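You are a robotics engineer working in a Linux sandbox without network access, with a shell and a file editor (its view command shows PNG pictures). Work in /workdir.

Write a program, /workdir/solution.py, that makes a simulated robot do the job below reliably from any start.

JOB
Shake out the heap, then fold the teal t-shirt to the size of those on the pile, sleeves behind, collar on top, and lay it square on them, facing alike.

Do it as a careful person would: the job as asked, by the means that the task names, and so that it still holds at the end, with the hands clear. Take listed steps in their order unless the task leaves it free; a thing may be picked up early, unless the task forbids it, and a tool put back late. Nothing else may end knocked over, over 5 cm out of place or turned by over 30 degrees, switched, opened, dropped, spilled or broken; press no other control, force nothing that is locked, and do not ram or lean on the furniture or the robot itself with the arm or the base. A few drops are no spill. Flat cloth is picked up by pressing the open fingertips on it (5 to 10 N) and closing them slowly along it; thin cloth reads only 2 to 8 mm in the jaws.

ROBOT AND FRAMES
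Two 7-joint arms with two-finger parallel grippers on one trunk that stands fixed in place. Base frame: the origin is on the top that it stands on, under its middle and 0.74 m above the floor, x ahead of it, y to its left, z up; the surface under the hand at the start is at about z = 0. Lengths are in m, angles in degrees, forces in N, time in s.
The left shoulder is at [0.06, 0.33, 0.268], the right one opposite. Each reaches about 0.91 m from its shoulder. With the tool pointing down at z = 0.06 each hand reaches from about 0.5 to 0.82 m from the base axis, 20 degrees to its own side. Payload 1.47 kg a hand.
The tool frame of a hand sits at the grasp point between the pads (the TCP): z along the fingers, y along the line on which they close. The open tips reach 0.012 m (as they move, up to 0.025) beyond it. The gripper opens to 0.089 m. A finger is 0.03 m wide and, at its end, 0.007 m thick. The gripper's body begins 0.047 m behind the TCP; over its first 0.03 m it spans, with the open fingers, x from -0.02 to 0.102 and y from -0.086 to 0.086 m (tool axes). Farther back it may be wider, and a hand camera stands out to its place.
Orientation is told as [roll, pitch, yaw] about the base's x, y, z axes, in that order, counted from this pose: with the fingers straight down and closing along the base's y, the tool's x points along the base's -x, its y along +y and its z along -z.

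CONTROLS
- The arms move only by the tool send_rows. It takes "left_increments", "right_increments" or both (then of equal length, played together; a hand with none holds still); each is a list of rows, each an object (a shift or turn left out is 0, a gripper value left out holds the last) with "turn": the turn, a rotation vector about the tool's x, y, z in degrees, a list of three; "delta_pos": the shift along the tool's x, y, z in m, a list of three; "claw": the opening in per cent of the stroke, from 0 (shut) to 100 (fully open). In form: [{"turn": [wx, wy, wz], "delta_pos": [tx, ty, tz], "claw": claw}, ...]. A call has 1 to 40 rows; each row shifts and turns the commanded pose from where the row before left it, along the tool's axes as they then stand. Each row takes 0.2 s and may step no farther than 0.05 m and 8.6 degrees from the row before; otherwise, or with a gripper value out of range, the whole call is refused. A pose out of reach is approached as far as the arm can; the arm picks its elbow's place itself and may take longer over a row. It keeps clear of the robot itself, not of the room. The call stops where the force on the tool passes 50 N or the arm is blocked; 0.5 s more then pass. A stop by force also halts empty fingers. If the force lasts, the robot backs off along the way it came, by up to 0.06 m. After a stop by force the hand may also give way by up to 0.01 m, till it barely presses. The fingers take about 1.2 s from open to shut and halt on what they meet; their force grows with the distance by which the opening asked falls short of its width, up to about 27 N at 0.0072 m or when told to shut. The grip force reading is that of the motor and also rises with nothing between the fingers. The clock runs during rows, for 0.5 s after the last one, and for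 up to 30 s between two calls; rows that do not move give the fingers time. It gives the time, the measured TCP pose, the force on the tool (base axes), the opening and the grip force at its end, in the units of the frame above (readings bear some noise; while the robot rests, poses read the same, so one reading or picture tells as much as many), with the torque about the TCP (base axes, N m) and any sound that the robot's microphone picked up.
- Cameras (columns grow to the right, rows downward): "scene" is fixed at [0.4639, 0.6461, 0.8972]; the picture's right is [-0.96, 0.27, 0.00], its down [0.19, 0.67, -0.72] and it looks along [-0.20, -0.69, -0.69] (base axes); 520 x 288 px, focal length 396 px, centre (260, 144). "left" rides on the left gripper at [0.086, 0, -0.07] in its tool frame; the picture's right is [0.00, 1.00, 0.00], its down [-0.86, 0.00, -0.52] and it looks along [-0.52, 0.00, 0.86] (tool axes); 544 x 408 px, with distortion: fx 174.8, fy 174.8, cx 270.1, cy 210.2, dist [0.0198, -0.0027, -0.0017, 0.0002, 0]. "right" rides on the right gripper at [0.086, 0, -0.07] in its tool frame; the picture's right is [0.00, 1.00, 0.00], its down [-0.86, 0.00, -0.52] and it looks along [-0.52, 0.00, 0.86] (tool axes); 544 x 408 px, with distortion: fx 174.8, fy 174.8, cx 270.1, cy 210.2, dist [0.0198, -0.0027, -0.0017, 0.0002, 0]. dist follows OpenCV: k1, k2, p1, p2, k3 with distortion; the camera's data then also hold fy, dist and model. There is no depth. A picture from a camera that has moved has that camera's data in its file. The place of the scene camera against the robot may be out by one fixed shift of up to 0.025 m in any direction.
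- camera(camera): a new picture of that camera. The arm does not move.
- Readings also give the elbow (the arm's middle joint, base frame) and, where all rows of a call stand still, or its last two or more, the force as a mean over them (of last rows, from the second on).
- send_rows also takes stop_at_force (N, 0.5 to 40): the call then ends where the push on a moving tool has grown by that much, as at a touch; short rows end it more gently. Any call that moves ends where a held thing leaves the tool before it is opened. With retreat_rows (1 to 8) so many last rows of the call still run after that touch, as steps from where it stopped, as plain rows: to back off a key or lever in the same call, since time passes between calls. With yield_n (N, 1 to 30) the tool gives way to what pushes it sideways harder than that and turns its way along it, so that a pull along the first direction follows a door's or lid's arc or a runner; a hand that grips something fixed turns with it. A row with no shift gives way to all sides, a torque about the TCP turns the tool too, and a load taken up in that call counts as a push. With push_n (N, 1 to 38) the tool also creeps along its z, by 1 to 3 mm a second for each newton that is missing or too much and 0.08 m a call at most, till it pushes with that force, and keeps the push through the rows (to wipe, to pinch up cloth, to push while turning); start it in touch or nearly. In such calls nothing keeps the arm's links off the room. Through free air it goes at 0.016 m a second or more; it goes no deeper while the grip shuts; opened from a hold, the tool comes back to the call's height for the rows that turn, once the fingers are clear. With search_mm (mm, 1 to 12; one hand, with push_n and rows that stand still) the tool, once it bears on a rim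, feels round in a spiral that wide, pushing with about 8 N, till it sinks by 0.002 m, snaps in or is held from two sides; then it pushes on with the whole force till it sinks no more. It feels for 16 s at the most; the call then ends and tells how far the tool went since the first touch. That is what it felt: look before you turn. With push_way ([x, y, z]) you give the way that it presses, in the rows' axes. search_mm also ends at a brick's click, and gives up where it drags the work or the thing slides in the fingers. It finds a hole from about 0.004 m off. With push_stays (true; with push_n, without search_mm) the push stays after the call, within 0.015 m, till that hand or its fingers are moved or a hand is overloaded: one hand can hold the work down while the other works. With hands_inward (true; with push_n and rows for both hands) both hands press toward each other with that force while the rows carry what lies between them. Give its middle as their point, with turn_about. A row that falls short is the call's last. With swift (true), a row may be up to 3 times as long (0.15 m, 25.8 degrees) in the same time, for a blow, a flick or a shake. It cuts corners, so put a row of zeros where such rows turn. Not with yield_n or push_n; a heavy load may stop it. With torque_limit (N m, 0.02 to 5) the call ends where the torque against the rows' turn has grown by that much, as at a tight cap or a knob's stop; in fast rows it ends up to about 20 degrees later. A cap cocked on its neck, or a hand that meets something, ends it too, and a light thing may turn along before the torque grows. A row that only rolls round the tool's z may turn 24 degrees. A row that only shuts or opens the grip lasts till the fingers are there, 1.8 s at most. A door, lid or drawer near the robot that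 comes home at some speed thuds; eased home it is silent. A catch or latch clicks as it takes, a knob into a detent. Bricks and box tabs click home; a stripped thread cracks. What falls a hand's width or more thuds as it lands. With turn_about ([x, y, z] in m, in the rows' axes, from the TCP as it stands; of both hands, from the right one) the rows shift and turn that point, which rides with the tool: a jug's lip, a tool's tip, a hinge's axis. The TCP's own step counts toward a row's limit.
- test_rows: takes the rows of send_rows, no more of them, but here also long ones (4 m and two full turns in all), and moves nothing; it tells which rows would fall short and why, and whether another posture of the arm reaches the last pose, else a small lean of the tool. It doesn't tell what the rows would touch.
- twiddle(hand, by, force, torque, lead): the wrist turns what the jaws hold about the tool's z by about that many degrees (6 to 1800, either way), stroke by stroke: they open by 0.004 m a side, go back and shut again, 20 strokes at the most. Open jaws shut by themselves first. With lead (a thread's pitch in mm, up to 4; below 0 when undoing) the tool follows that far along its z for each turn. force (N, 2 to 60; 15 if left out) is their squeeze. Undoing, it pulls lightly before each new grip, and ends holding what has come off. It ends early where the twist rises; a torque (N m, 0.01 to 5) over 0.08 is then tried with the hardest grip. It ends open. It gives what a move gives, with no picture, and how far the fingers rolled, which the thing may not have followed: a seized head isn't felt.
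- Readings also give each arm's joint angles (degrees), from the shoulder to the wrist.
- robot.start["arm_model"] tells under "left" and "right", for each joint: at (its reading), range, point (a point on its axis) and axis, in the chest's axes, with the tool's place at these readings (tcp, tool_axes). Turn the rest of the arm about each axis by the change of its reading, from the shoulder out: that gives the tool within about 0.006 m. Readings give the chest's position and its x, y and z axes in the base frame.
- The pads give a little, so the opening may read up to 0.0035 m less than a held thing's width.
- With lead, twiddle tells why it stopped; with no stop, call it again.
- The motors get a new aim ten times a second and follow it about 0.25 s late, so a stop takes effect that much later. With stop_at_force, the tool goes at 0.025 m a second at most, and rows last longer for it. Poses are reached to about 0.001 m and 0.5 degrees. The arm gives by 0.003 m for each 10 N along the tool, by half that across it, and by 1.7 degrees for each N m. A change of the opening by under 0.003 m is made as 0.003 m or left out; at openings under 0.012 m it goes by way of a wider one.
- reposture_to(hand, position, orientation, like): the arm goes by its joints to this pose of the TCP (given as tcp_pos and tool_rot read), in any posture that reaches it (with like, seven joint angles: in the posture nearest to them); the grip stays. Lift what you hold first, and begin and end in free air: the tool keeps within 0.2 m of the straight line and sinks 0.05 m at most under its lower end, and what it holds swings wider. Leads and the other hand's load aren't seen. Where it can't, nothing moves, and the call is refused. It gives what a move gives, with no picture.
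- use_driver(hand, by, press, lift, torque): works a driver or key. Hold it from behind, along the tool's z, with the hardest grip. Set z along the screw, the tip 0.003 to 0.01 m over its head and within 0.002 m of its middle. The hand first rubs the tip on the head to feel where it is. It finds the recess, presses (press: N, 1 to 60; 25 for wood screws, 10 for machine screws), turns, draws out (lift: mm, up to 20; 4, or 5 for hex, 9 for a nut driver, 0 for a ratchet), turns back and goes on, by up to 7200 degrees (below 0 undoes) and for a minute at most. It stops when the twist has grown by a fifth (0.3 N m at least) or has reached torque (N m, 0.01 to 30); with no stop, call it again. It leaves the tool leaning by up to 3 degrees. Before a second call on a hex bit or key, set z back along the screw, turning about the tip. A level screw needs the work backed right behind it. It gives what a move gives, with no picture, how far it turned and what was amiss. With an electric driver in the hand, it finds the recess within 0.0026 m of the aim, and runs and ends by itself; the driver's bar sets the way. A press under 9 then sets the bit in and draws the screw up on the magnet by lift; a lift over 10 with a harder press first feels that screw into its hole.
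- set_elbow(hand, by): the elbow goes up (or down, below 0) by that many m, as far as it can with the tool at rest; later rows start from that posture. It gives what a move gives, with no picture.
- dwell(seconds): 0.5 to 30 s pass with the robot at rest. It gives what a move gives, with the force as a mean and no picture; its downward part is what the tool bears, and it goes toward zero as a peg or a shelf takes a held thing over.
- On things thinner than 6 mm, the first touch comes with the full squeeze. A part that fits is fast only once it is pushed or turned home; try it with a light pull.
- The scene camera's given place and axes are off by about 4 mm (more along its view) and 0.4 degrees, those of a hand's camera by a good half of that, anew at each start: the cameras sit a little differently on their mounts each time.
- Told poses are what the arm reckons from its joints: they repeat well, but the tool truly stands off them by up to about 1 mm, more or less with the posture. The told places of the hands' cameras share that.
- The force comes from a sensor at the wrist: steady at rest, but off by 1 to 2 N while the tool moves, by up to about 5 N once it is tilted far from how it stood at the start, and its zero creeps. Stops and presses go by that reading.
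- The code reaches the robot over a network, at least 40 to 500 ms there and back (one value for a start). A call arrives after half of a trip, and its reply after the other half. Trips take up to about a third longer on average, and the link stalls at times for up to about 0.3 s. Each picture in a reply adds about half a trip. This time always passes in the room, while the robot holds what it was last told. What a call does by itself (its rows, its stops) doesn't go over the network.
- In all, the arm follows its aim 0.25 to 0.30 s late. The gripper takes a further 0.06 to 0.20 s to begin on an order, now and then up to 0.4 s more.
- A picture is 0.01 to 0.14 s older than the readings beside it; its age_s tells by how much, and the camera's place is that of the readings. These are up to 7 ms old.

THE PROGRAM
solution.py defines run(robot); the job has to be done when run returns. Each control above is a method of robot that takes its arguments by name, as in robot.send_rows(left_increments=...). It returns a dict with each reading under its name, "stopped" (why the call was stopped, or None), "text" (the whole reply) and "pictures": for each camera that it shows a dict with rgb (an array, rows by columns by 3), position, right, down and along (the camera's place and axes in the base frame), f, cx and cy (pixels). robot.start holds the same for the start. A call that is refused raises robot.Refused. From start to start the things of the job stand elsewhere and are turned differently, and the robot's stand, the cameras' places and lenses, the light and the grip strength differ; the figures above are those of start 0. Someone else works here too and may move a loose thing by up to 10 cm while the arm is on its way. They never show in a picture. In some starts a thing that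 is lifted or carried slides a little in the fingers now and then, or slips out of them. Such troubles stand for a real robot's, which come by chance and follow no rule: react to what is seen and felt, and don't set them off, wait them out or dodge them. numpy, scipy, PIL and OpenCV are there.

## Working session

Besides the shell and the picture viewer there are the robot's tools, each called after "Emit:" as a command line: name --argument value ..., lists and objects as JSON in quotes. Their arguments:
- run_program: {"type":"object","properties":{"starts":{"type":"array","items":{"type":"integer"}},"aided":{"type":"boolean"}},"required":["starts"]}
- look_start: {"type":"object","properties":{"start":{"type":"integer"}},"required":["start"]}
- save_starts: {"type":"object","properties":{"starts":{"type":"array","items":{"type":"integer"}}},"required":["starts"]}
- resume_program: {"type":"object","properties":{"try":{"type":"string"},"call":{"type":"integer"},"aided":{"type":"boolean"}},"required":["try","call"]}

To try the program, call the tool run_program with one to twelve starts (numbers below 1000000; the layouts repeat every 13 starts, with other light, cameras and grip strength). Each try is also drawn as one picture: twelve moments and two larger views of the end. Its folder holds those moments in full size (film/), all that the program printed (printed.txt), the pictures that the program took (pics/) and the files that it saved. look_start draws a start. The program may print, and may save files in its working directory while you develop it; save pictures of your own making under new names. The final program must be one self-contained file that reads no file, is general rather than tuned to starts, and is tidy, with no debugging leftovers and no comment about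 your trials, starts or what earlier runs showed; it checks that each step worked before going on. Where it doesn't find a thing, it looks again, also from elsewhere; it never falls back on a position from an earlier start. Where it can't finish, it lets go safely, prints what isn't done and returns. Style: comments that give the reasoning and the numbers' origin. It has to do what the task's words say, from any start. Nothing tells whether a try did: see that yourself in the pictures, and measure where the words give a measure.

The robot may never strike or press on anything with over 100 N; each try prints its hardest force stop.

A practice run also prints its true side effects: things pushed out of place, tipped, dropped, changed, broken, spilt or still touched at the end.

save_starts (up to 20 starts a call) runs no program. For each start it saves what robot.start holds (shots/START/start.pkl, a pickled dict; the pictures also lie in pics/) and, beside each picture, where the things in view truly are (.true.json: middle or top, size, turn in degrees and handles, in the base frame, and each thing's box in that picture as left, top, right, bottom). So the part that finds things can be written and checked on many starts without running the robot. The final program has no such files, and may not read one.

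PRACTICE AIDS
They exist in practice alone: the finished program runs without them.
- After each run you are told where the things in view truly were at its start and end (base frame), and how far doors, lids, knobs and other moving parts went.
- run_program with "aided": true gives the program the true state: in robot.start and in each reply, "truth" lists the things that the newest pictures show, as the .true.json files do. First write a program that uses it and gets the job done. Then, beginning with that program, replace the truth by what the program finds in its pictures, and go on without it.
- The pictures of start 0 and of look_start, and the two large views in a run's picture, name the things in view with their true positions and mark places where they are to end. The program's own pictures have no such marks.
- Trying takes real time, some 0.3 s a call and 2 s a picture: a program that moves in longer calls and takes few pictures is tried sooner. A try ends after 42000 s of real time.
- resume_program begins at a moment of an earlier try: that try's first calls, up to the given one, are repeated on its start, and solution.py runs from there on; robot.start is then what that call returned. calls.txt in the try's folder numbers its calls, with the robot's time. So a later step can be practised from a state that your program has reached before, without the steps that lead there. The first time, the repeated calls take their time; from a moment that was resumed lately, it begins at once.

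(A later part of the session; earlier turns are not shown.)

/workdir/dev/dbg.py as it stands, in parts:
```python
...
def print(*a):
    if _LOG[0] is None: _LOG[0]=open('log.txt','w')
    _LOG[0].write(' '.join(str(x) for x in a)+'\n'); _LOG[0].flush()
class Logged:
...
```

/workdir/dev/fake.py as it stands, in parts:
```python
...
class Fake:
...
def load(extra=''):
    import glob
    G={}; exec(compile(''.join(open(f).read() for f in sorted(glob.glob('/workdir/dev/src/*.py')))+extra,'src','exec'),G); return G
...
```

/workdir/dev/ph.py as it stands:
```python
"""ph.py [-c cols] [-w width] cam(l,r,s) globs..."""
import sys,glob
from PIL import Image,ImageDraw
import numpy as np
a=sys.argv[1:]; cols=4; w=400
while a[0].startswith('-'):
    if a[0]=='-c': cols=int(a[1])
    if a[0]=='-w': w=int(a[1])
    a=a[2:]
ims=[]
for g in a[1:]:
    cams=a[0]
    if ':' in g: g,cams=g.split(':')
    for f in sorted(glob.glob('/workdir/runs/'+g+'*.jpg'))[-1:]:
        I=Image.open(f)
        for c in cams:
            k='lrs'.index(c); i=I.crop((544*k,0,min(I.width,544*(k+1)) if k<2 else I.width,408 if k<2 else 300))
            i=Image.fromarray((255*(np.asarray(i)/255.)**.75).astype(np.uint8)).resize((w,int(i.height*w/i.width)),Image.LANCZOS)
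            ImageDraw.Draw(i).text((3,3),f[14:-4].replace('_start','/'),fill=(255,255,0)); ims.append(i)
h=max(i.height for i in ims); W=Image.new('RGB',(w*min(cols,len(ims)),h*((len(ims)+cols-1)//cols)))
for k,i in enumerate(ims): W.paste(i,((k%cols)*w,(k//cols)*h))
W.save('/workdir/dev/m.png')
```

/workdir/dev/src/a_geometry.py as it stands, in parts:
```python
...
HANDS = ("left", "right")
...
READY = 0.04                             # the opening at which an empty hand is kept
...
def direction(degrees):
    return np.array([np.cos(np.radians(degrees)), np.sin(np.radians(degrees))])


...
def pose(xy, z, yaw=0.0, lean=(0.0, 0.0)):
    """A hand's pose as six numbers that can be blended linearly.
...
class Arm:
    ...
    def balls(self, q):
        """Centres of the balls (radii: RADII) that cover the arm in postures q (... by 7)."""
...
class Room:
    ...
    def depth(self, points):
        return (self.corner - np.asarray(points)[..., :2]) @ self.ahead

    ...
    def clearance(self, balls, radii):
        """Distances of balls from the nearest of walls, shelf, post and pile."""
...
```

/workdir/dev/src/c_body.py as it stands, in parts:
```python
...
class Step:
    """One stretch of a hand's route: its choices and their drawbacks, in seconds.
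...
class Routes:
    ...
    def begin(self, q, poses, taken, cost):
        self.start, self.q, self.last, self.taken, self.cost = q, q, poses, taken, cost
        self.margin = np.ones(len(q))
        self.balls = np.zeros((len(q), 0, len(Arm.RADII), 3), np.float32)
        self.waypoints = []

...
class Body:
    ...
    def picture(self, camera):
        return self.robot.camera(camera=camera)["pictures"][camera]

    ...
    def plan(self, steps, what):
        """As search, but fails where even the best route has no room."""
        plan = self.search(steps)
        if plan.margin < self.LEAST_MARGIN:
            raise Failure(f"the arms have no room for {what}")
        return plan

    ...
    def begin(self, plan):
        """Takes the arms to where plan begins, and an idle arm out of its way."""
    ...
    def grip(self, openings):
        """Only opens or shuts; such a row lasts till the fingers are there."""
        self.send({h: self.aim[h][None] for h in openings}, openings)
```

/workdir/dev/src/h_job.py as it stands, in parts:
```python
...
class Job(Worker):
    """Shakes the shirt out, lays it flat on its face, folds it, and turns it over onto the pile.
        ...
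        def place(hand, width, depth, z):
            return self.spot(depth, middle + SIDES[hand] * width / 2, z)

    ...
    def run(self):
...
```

View /workdir/dev/m.png

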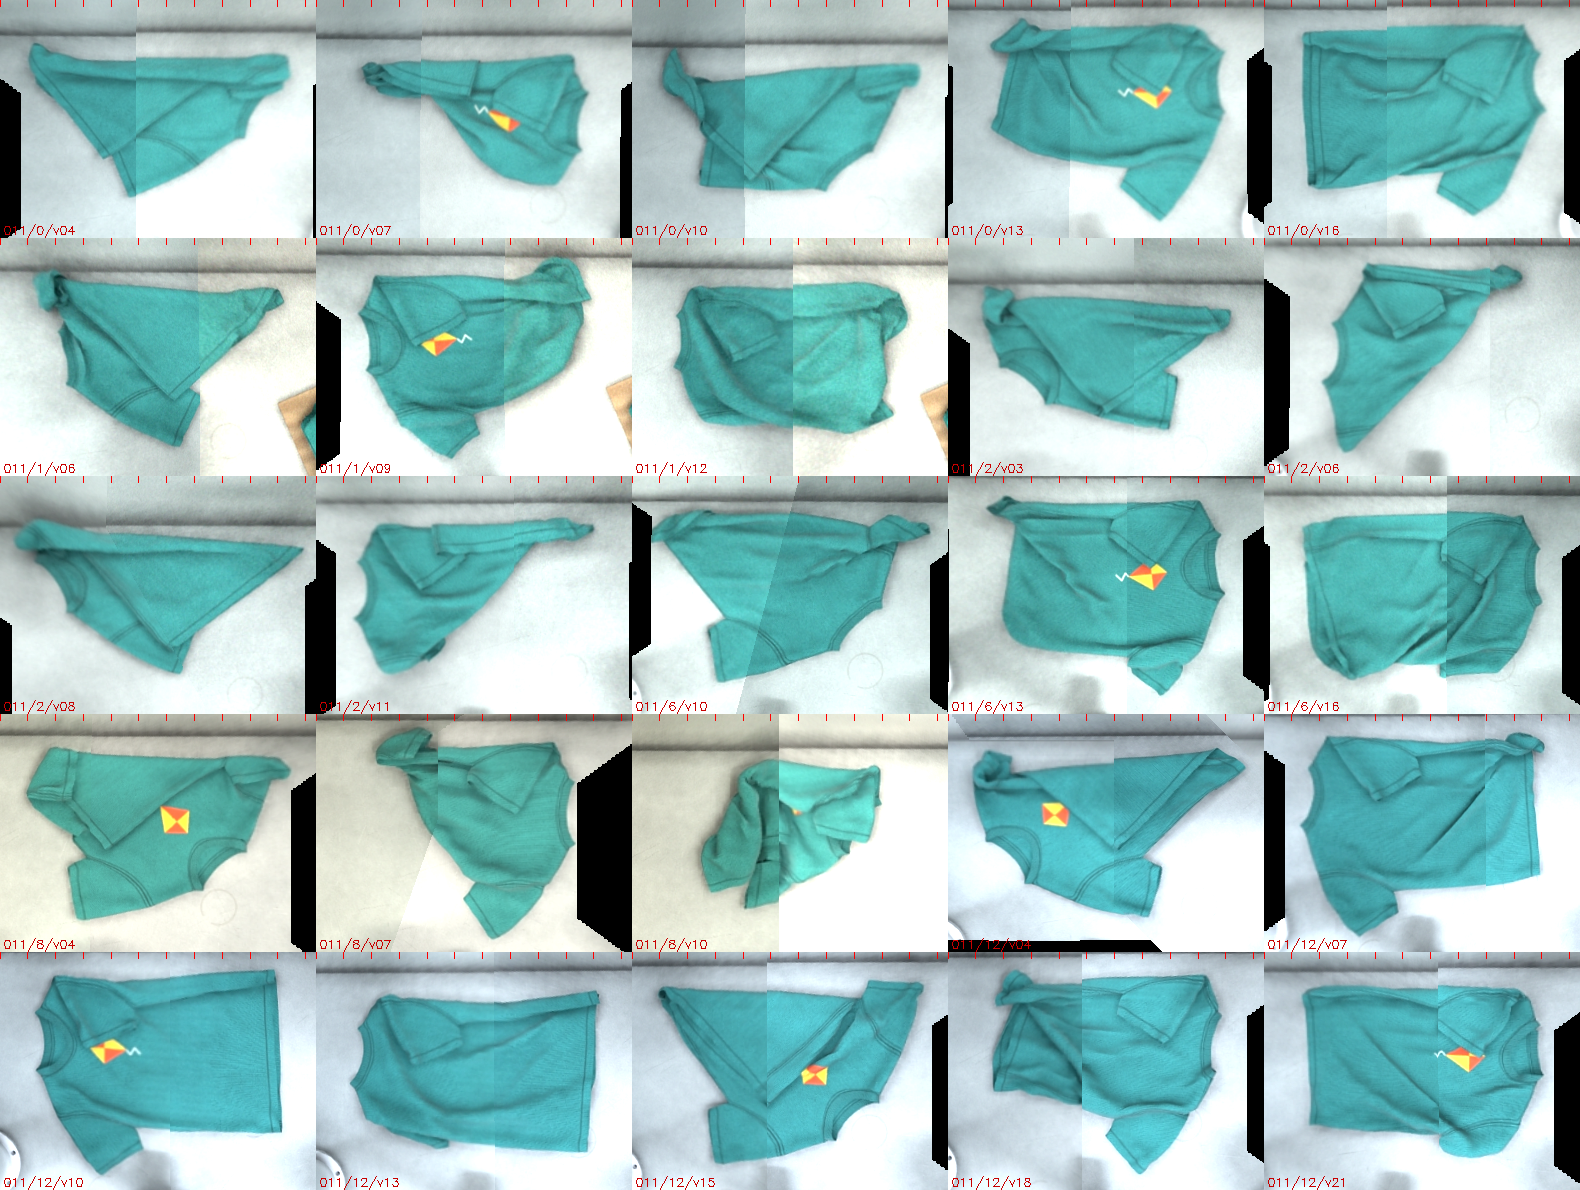

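```bash
cd /workdir/dev; cat st.py | head -30; cat > t13.py <<'EOF'
import fake,pickle,glob,numpy as np,sys
G=fake.load()
def show(run,ns,full=False):
    i=int(run.split('start')[1])%13; S={}
    for l in open('/workdir/runs/%s/state.txt'%run): d=eval(l,{'array':np.array,'np':np}); S[d['n']]=d
    D=pickle.load(open(sorted(glob.glob('/workdir/runs/%s/v*.pkl'%run))[0],'rb')); room=G['Room'](D['corner'],D['angle'])
    r=fake.Fake(i,G); b=G['Body'](r,room)
    for n in ns:
        if n not in S: continue
        d=S[n]; b.reading.update(d); print(n,[ (k,v) for k,v in d.items() if 'leant' in k or 'out of reach' in k], 'arms gap %.3f'%G['nearest'](b.balls('left'),b.balls('right')))
        for h in ('left','right'):
            B=b.balls(h); c=room.clearance(B,G['Arm'].RADII); k=c[1:].argmin()+1
            print('  ',h,np.round(d[h+'_joint angles']),'clear %.3f ball %d'%(c[k],k),'(%.2f %.2f %.2f)'%(room.depth(B[k]),room.run(B[k]),B[k,2]))
            if full and h==full: print('     ',' '.join('%d(%.2f %.2f %.2f)'%(j,room.depth(B[j]),room.run(B[j]),B[j,2]) for j in range(5,14)))
        A,Bb=b.balls('left'),b.balls('right'); dd=np.linalg.norm(A[:,None]-Bb,axis=2)-G['Arm'].WIDE_RADII[:,None]-G['Arm'].WIDE_RADII; print('   pair',np.unravel_index(dd.argmin(),dd.shape))
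    return S,room,b
if __name__=='__main__':
    show('011_start11',[151],'right'); show('011_start11',[18,19])
EOF
python3 t13.py | cut -c1-420; grep -B8 -m1 "leant" ../runs/011_start11/log.txt | cut -c1-150; grep -B6 -m1 REFUSED ../runs/011_start1/log.txt | cut -c1-150;  grep -B5 -m1 REFUSED ../runs/010_start5/log.txt | cut -c1-150
```

```text
import fake,pickle,sys,re,numpy as np
G=fake.load(); R=pickle.load(open('/workdir/dev/rooms.pkl','rb'))
def states(run): return [eval(l,{'array':np.array,'np':np}) for l in open(f'/workdir/runs/{run}/state.txt')]
def body(run,st):
    i=int(run.split('start')[1])%13; r=fake.Fake(i,G); b=G['Body'](r,G['Room'](R[i]['corner'],R[i]['angle'])); b.reading.update(st); b.aim={h:b.measured(h) for h in G['HANDS']}; return b
if __name__=='__main__':
    import glob
    for run in ['006_start9']+[f'007_start{s}' for s in (0,1,2,3,4,5,6,7,8,10,11,12)]:
        for st in states(run):
            b=body(run,st); stop=st['stopped'] and 'limit' in st['stopped']
            for h in G['HANDS']:
                B=b.balls(h); d=b.room.depth(B)-G['Arm'].RADII; k=d.argmin()
                if (stop and h in st['stopped']) or d.min()<0.006:
                    ax=G['pose_axes'](b.aim[h]); 
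                    print(run,st['n'],h,'STOP' if stop and h in st['stopped'] else '    ','ball',k,'gap %.3f'%d[k],'tipd %.3f z %.3f'%(b.room.depth(b.aim[h]),b.aim[h][2]),'wall dir in tool',(ax.T@np.r_[b.room.ahead,0]).round(2),'F',st[h+'_wrist_force'],'g',st[h+'_finger_gap'])
151 [('the right forearm leant on something, up to 50 N', '')] arms gap 0.166
   left [-30. -40.   0. 158.   0.  62.  66.] clear 0.155 ball 14 (0.28 -0.13 0.44)
   right [ 62.   8.   4.  99. -15.  92.  81.] clear 0.019 ball 8 (0.31 0.47 0.59)
      5(0.34 0.60 0.55) 6(0.29 0.61 0.55) 7(0.33 0.54 0.61) 8(0.31 0.47 0.59) 9(0.29 0.40 0.57) 10(0.28 0.33 0.55) 11(0.22 0.34 0.56) 12(0.20 0.27 0.54) 13(0.26 0.26 0.53)
   pair (np.int64(1), np.int64(25))
18 [] arms gap 0.022
   left [ 76.  -1.  12. 100. -72.  62.  33.] clear 0.042 ball 22 (0.27 0.61 0.57)
   right [-45. -40.  -0. 158.  -0.  62.  64.] clear 0.079 ball 21 (0.11 0.84 0.24)
   pair (np.int64(14), np.int64(5))
19 [('left hand out of reach, approached as far as the arm can', 'row 1 (row 1: the arm would meet the other arm; short by 0.016 m and 0.0 degrees)')] arms gap 0.012
   left [-12. -36.  80. 115. -40.  29.  29.] clear 0.032 ball 9 (0.51 0.32 0.53)
   right [-45. -40.  -0. 158.  -0.  62.  64.] clear 0.079 ball 21 (0.11 0.84 0.24)
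   pair (np.int64(14), np.int64(5))
[137] t=222.5 real=4151 repost | R (0.180 0.357 0.115) F[0.1, -0.2, -0.1] g39.9
[138] t=223.6 real=4158 | R (0.179 0.356 0.044) F[-0.1, 0.0, -0.3] g47.2
[139] t=226.6 real=4218 | R (0.180 0.333 0.029) F[-0.6, -2.9, 8.6] g4.3
    packet pinched  | h (0.303 0.225 0.005) (0.136 0.207 0.001) (0.181 0.179 0.001) (0.222 0.217 0.007) n (0.198 0.140 0.002) open 0.31 top 0.048 -> v
[143] t=228.7 real=4267 | R (0.188 0.261 0.120) F[0.4, 1.1, 0.5] g4.3
    packet half  | h (0.304 0.222 0.004) (0.135 0.206 0.001) (0.181 0.179 0.001) (0.223 0.215 0.007) n (0.199 0.135 0.002) open 0.26 top 0.117 -> v17_
[147] t=230.8 real=4312 | R (0.195 0.219 0.260) F[0.1, 1.0, 0.5] g4.3
    packet up  | h (0.227 0.255 0.032) (0.121 0.247 0.048) (0.154 0.240 0.041) (0.284 0.211 0.008) n (0.175 0.204 0.025) open 0.16 top 0.255 -> v18_pa
[151] t=232.5 real=4342 | R (0.198 0.279 0.277) F[0.1, 0.8, 0.4] g4.3 STOP stopped in row 4 (right hand): the arm was blocked; the commanded pose is n
[25] t=50.8 real=595 | L (0.146 0.104 0.050) F[0.2, 0.2, -0.2] g22.0
[26] t=52.6 real=625 | L (0.142 0.086 0.170) F[0.5, 0.3, -0.3] g22.0
[27] t=54.2 real=636 | L (0.142 0.086 0.170) F[0.1, 0.2, -0.2] g40.0
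    plan what=lifting the shirt margin=0.015 cost=8.231 cpu 4
[28] t=58.5 real=645 repost | L (0.161 0.241 0.186) F[0.3, 0.0, -0.1] g40.0
[29] t=60.3 real=648 repost | L (0.192 0.379 0.145) F[0.1, -0.2, 0.0] g40.0
REFUSED reposture_to it found no way there; nothing moved
[46] t=92.7 real=1526 repost | R (0.264 0.611 0.281) F[0.1, -0.4, -0.6] g39.6
[47] t=94.2 real=1530 repost | L (0.188 0.375 0.300) F[-0.1, 0.5, -0.1] g40.0
    view cloth=A0.062 print0 seen=1.000 | h (0.119 0.707 0.012) (0.247 0.496 0.002) (0.059 0.239 0.004) (0.077 0.697 0.018) n (0.124 0.445 0.021) open
    match cloth=A0.062 print0 match=(0.108 0.682 0.000) 64.5 side-1 s0.41 0.41 0.93 0.63 0.31 0.00
    plan what=lifting the shirt margin=0.022 cost=6.314 cpu 9
REFUSED reposture_to it found no way there; nothing moved
```

```bash
cd /workdir/dev; cat > t14.py <<'EOF'
import fake,pickle,glob,numpy as np,sys
G=fake.load(); R=pickle.load(open('rooms.pkl','rb')); out=[]
for run in sorted(glob.glob('/workdir/runs/0*/state.txt')):
    i=int(run.split('start')[1].split('/')[0])%13; room=G['Room'](R[i]['corner'],R[i]['angle']); b=G['Body'](fake.Fake(i,G),room); last={}
    for l in open(run):
        d=eval(l,{'array':np.array,'np':np})
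        for h in ('left','right'):
            q=d[h+'_joint angles']
            if last.get(h)==q: continue
            last[h]=q; B=b.arms[h].balls(np.radians(q)); dp=room.depth(B); z=B[:,2]
            o,be=dp-.26,.64-z; c=np.where((o>0)&(be>0),np.hypot(o,be),np.maximum(o,be))-G['Arm'].RADII; k=c.argmin()
            hit=any('leant' in x and h in x for x in d)
            if c[k]<.03 or hit: out.append((c[k],run[14:-10].replace('_start','/'),d['n'],h[0],int(k),'(%.3f %.2f %.3f)'%(dp[k],room.run(B[k]),z[k]),'HIT'*hit))
out.sort()
seen=set()
for o in out:
    if (o[1],o[4]) in seen and not o[-1]: continue
    seen.add((o[1],o[4])); print('%.3f'%o[0],*o[1:])
EOF
python3 t14.py | head -50 | paste - -; grep -o "'n': 151.*" ../runs/011_start11/state.txt | head -c 0; ls ../runs/011_start11/film; python3 ph.py -c 3 -w 520 lrs '011_start11/*packet_up'
```

```text
-0.009 009/2 1 l 9 (0.260 0.27 0.599) 	-0.009 010/2 1 l 9 (0.260 0.27 0.599) 
-0.009 011/2 1 l 9 (0.260 0.27 0.599) 	-0.006 009/7 1 r 11 (0.260 0.85 0.601) 
-0.006 010/7 1 r 11 (0.260 0.85 0.601) 	-0.006 011/7 1 r 11 (0.260 0.85 0.601) 
-0.003 009/10 2 r 14 (0.233 0.94 0.598) 	-0.003 010/10 2 r 14 (0.233 0.94 0.598) 
-0.003 011/10 3 r 14 (0.233 0.94 0.598) 	-0.002 009/12 1 l 9 (0.292 0.28 0.605) 
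-0.002 010/12 1 l 9 (0.292 0.28 0.605) 	-0.002 011/12 1 l 9 (0.292 0.28 0.605) 
-0.002 009/12 1 r 14 (0.218 0.96 0.597) 	-0.002 010/12 1 r 14 (0.218 0.96 0.597) 
-0.002 011/12 1 r 14 (0.218 0.96 0.597) 	-0.002 009/0 1 l 9 (0.284 0.25 0.599) 
-0.002 010/0 1 l 9 (0.284 0.25 0.599) 	-0.002 011/0 1 l 9 (0.284 0.25 0.599) 
-0.002 009/3 1 l 7 (0.258 0.22 0.590) 	-0.002 010/3 1 l 7 (0.258 0.22 0.590) 
-0.002 011/3 1 l 7 (0.258 0.22 0.590) 	-0.000 009/10 1 l 7 (0.254 0.22 0.588) 
-0.000 010/10 1 l 7 (0.254 0.22 0.588) 	-0.000 011/10 1 l 7 (0.254 0.22 0.588) 
0.001 011/11 2 r 14 (0.075 0.70 0.594) 	0.001 009/11 1 r 14 (0.074 0.71 0.594) 
0.002 010/6 2 l 7 (0.269 0.20 0.587) 	0.002 011/6 2 l 7 (0.269 0.20 0.587) 
0.002 010/12 67 l 7 (0.284 0.19 0.591) 	0.002 009/6 2 l 7 (0.269 0.20 0.586) 
0.002 009/4 17 r 7 (0.304 0.83 0.608) 	0.003 011/2 2 r 10 (0.259 0.83 0.592) 
0.003 009/2 1 r 10 (0.259 0.83 0.592) 	0.003 010/2 1 r 10 (0.259 0.83 0.592) 
0.003 010/1 1 r 11 (0.218 0.84 0.592) 	0.003 011/1 1 r 11 (0.218 0.84 0.592) 
0.005 009/6 1 l 14 (0.110 0.50 0.590) 	0.005 010/6 1 l 14 (0.110 0.50 0.590) 
0.005 011/6 1 l 14 (0.110 0.50 0.590) 	0.006 007/2 7 l 16 (0.275 0.48 0.592) 
0.006 007/10 6 l 9 (0.275 0.21 0.586) 	0.006 009/5 1 r 9 (0.300 0.91 0.600) 
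0.006 010/5 1 r 9 (0.300 0.91 0.600) 	0.007 009/0 17 r 7 (0.309 0.82 0.608) 
0.008 011/9 194 l 7 (0.303 0.10 0.598) 	0.008 010/9 67 l 7 (0.306 0.17 0.600) 
0.010 009/9 44 l 7 (0.283 0.14 0.582) 	0.011 011/11 41 l 7 (0.278 0.02 0.579) 
0.012 009/5 30 r 7 (0.292 0.99 0.585) 	0.013 010/5 114 r 7 (0.316 0.99 0.607) 
00_0s.png
01_25s.png
02_52s.png
03_87s.png
04_111s.png
05_132s.png
06_157s.png
07_184s.png
08_210s.png
09_247s.png
10_307s.png
11_367s.png
```

View /workdir/dev/m.png

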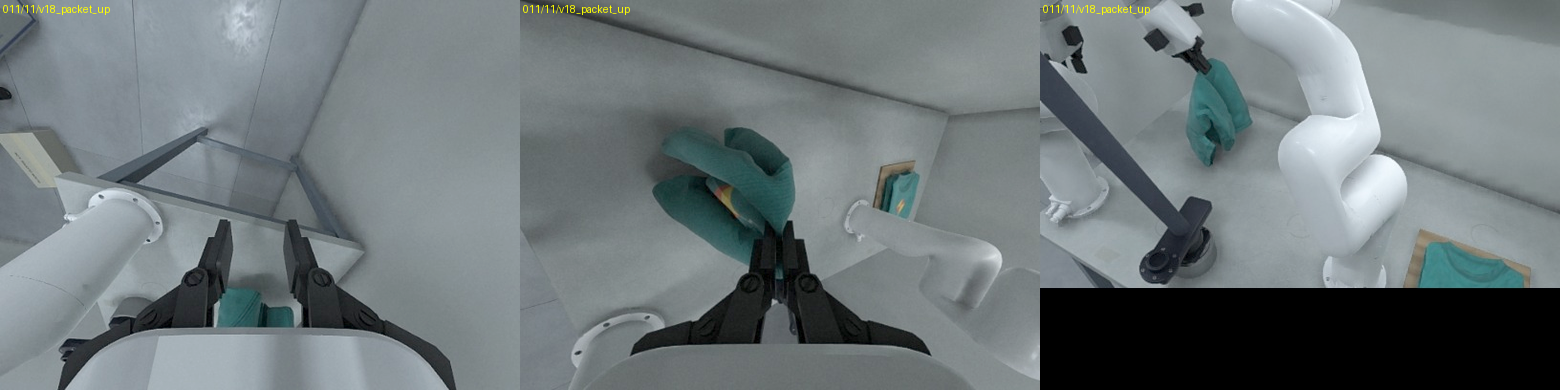

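View /workdir/runs/011_start11/film.png

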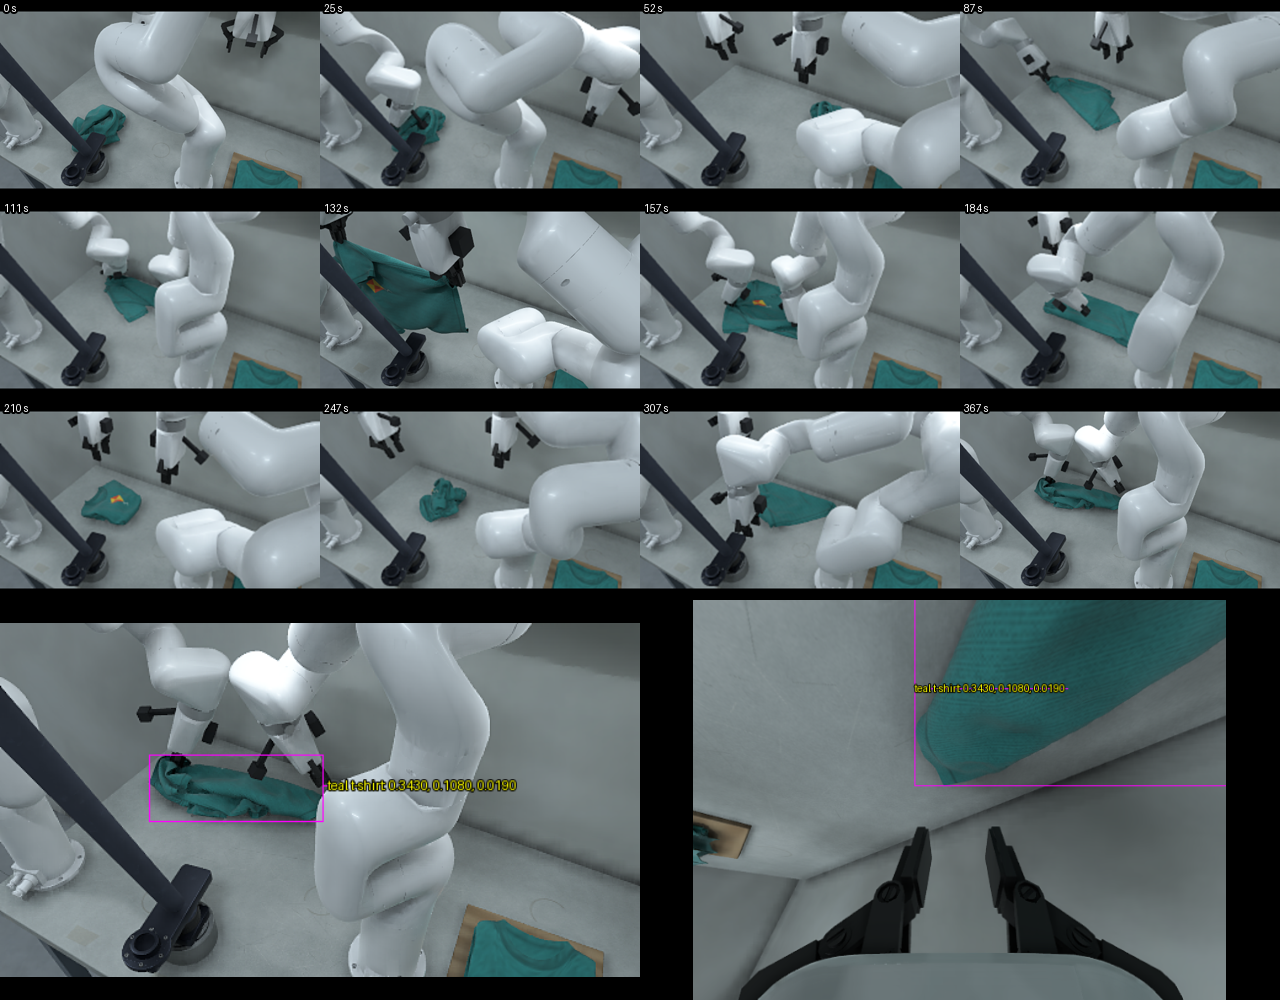

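```bash
cd /workdir/dev; python3 t14.py | grep HIT; cat build.sh; cat > e7.py <<'EOF'
def run(robot):
    L=Logged(robot); j=L.job=Job(L); b=j.body; room=j.room
    b.grip({h:READY for h in HANDS}); P=[]
    for hand,runs in (('left',(0.25,0.45)),('right',(0.55,0.95))):
        for r in runs:
            try:
                goals=[pose(room.place(d,r),z,room.angle+y,80*direction(room.angle+a)) for d in(.1,.15) for z in(.3,.36) for a in(-50,-25,0,25,50) for y in (a,)]
                b.begin(b.plan({hand:[Step(goals)]},'x')); p=b.picture(hand); P.append(p)
            except Failure as f: print(f)
    _pickle.dump((P,room.corner,room.angle),open('shelf.pkl','wb'))
EOF
./build.sh e7.py
```

```text
0.021 011/11 151 r 8 (0.312 0.47 0.591) HIT
0.076 007/6 39 l 14 (0.120 0.32 0.519) HIT
0.138 009/10 21 l 21 (0.234 0.62 0.472) HIT
#!/bin/bash
# build.sh exp.py : sources + debug + experiment -> solution.py
cd /workdir/dev; cat src/*.py dbg.py "$@" > ../solution.py
```

Emit:
run_program --starts '[11]' --aided true

```text
start 11: the program ran to its end; ended at 20 s after 13 calls; force stops 0; side effects: none; picture: runs/012_start11/film.png
truly, at the start (base frame, m): teal t-shirt middle [0.15, 0.056, 0.032], its own corners (two of the hem, then the upper outer ends) [[0.133, 0.015, 0.001], [0.122, 0.067, 0.002], [0.158, 0.169, 0.001], [0.196, 0.009, 0.001]], the middle of its top edge [0.159, 0.09, 0.044], 19% lying open; folded teal t-shirt middle [0.06, -0.54, 0.039], turned -96.0 degrees; folded teal t-shirt middle [0.07, -0.538, 0.018], turned -98.0 degrees
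truly, at the end (base frame, m): teal t-shirt middle [0.15, 0.056, 0.032], its own corners (two of the hem, then the upper outer ends) [[0.133, 0.015, 0.001], [0.122, 0.067, 0.002], [0.158, 0.169, 0.001], [0.196, 0.009, 0.001]], the middle of its top edge [0.159, 0.09, 0.044], 19% lying open; folded teal t-shirt middle [0.06, -0.54, 0.039], turned -96.0 degrees; folded teal t-shirt middle [0.07, -0.538, 0.018], turned -98.0 degrees; display board middle [0.064, -0.539, 0.004], turned -97.0 degrees
```

```bash
cd /workdir/dev; cat > t15.py <<'EOF'
import fake,pickle,numpy as np,cv2
from PIL import Image
G=fake.load(); P,c,a=pickle.load(open('../runs/012_start11/shelf.pkl','rb')); room=G['Room'](c,a); ims=[]
for p in P:
    im=cv2.resize((255*(p['rgb']/255.)**.55).astype(np.uint8),None,fx=1.4,fy=1.4,interpolation=cv2.INTER_CUBIC)
    for d in(0,.26):
        for r in np.arange(0,1.21,.1):
            u,v,s=G['project'](p,np.array([[*room.place(d,r),.64]]))
            if s[0]: cv2.circle(im,(int(u[0]*1.4),int(v[0]*1.4)),2,(255,0,0),-1); cv2.putText(im,'%.1f'%r,(int(u[0]*1.4),int(v[0]*1.4)-4),0,.35,(255,255,0),1)
    ims.append(im); print(room.depth(p['position']),room.run(p['position']),p['position'][2])
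while len(ims)%2: ims.append(ims[0]*0)
Image.fromarray(np.vstack([np.hstack(ims[i:i+2]) for i in range(0,len(ims),2)])).save('m.png')
EOF
python3 t15.py
```

```text
0.24794403029205253 0.2954501466673495 0.2904
0.25823091732283143 0.4501146544098047 0.291
0.21904283325524562 0.46675178358258645 0.2324
0.19771426920824206 0.9961294392837814 0.2929
```

View /workdir/dev/m.png

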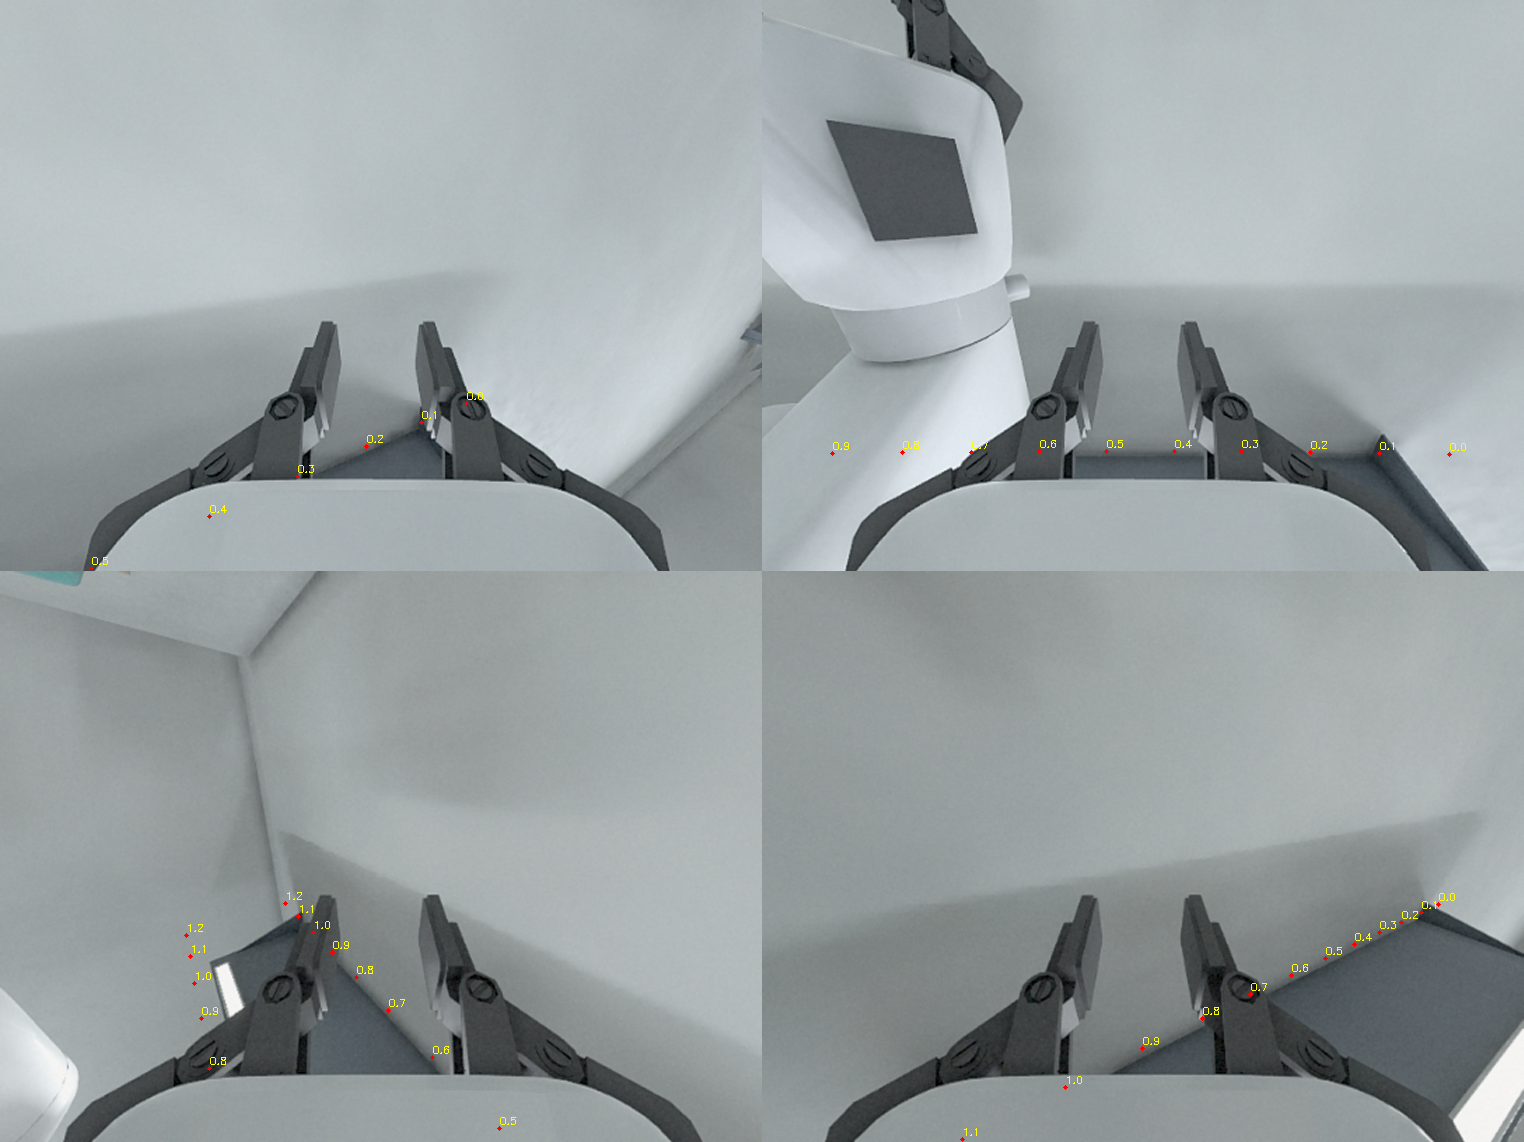

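```bash
cd /workdir; wc -l dev/src/*.py; ls dev
```

```text
  250 dev/src/a_geometry.py
   92 dev/src/b_pictures.py
  412 dev/src/c_body.py
  122 dev/src/d_sight.py
   96 dev/src/e_steps.py
  159 dev/src/f_shirt.py
   61 dev/src/g_pile.py
  477 dev/src/h_job.py
 1669 total
all.sh
big.py
build.sh
common.py
crop.py
dbg.py
diag.pkl
e1.py
e2.py
e3.py
e4.py
e5.py
e6.py
e7.py
ed.py
fake.py
fake2.py
flap.py
flap2.py
harness.py
lib0.py
m.png
m0.png
m1.png
m2.png
m_left.png
m_right.png
m_scene.png
mkh.py
mont.py
mt.py
o0.png
o1.png
o1.py
odd.py
old
ph.py
piles.pkl
pin.py
rooms.pkl
sm.py
src
st.py
start9.py
t1.py
t10.py
t11.py
t12.py
t13.py
t14.py
t15.py
t2.py
t3.py
t4.py
t5.py
t6.py
t7.py
t8.py
t9.py
tf.py
tf2.py
var1.py
vcat.py
viz.py
vs.py
why.py
```

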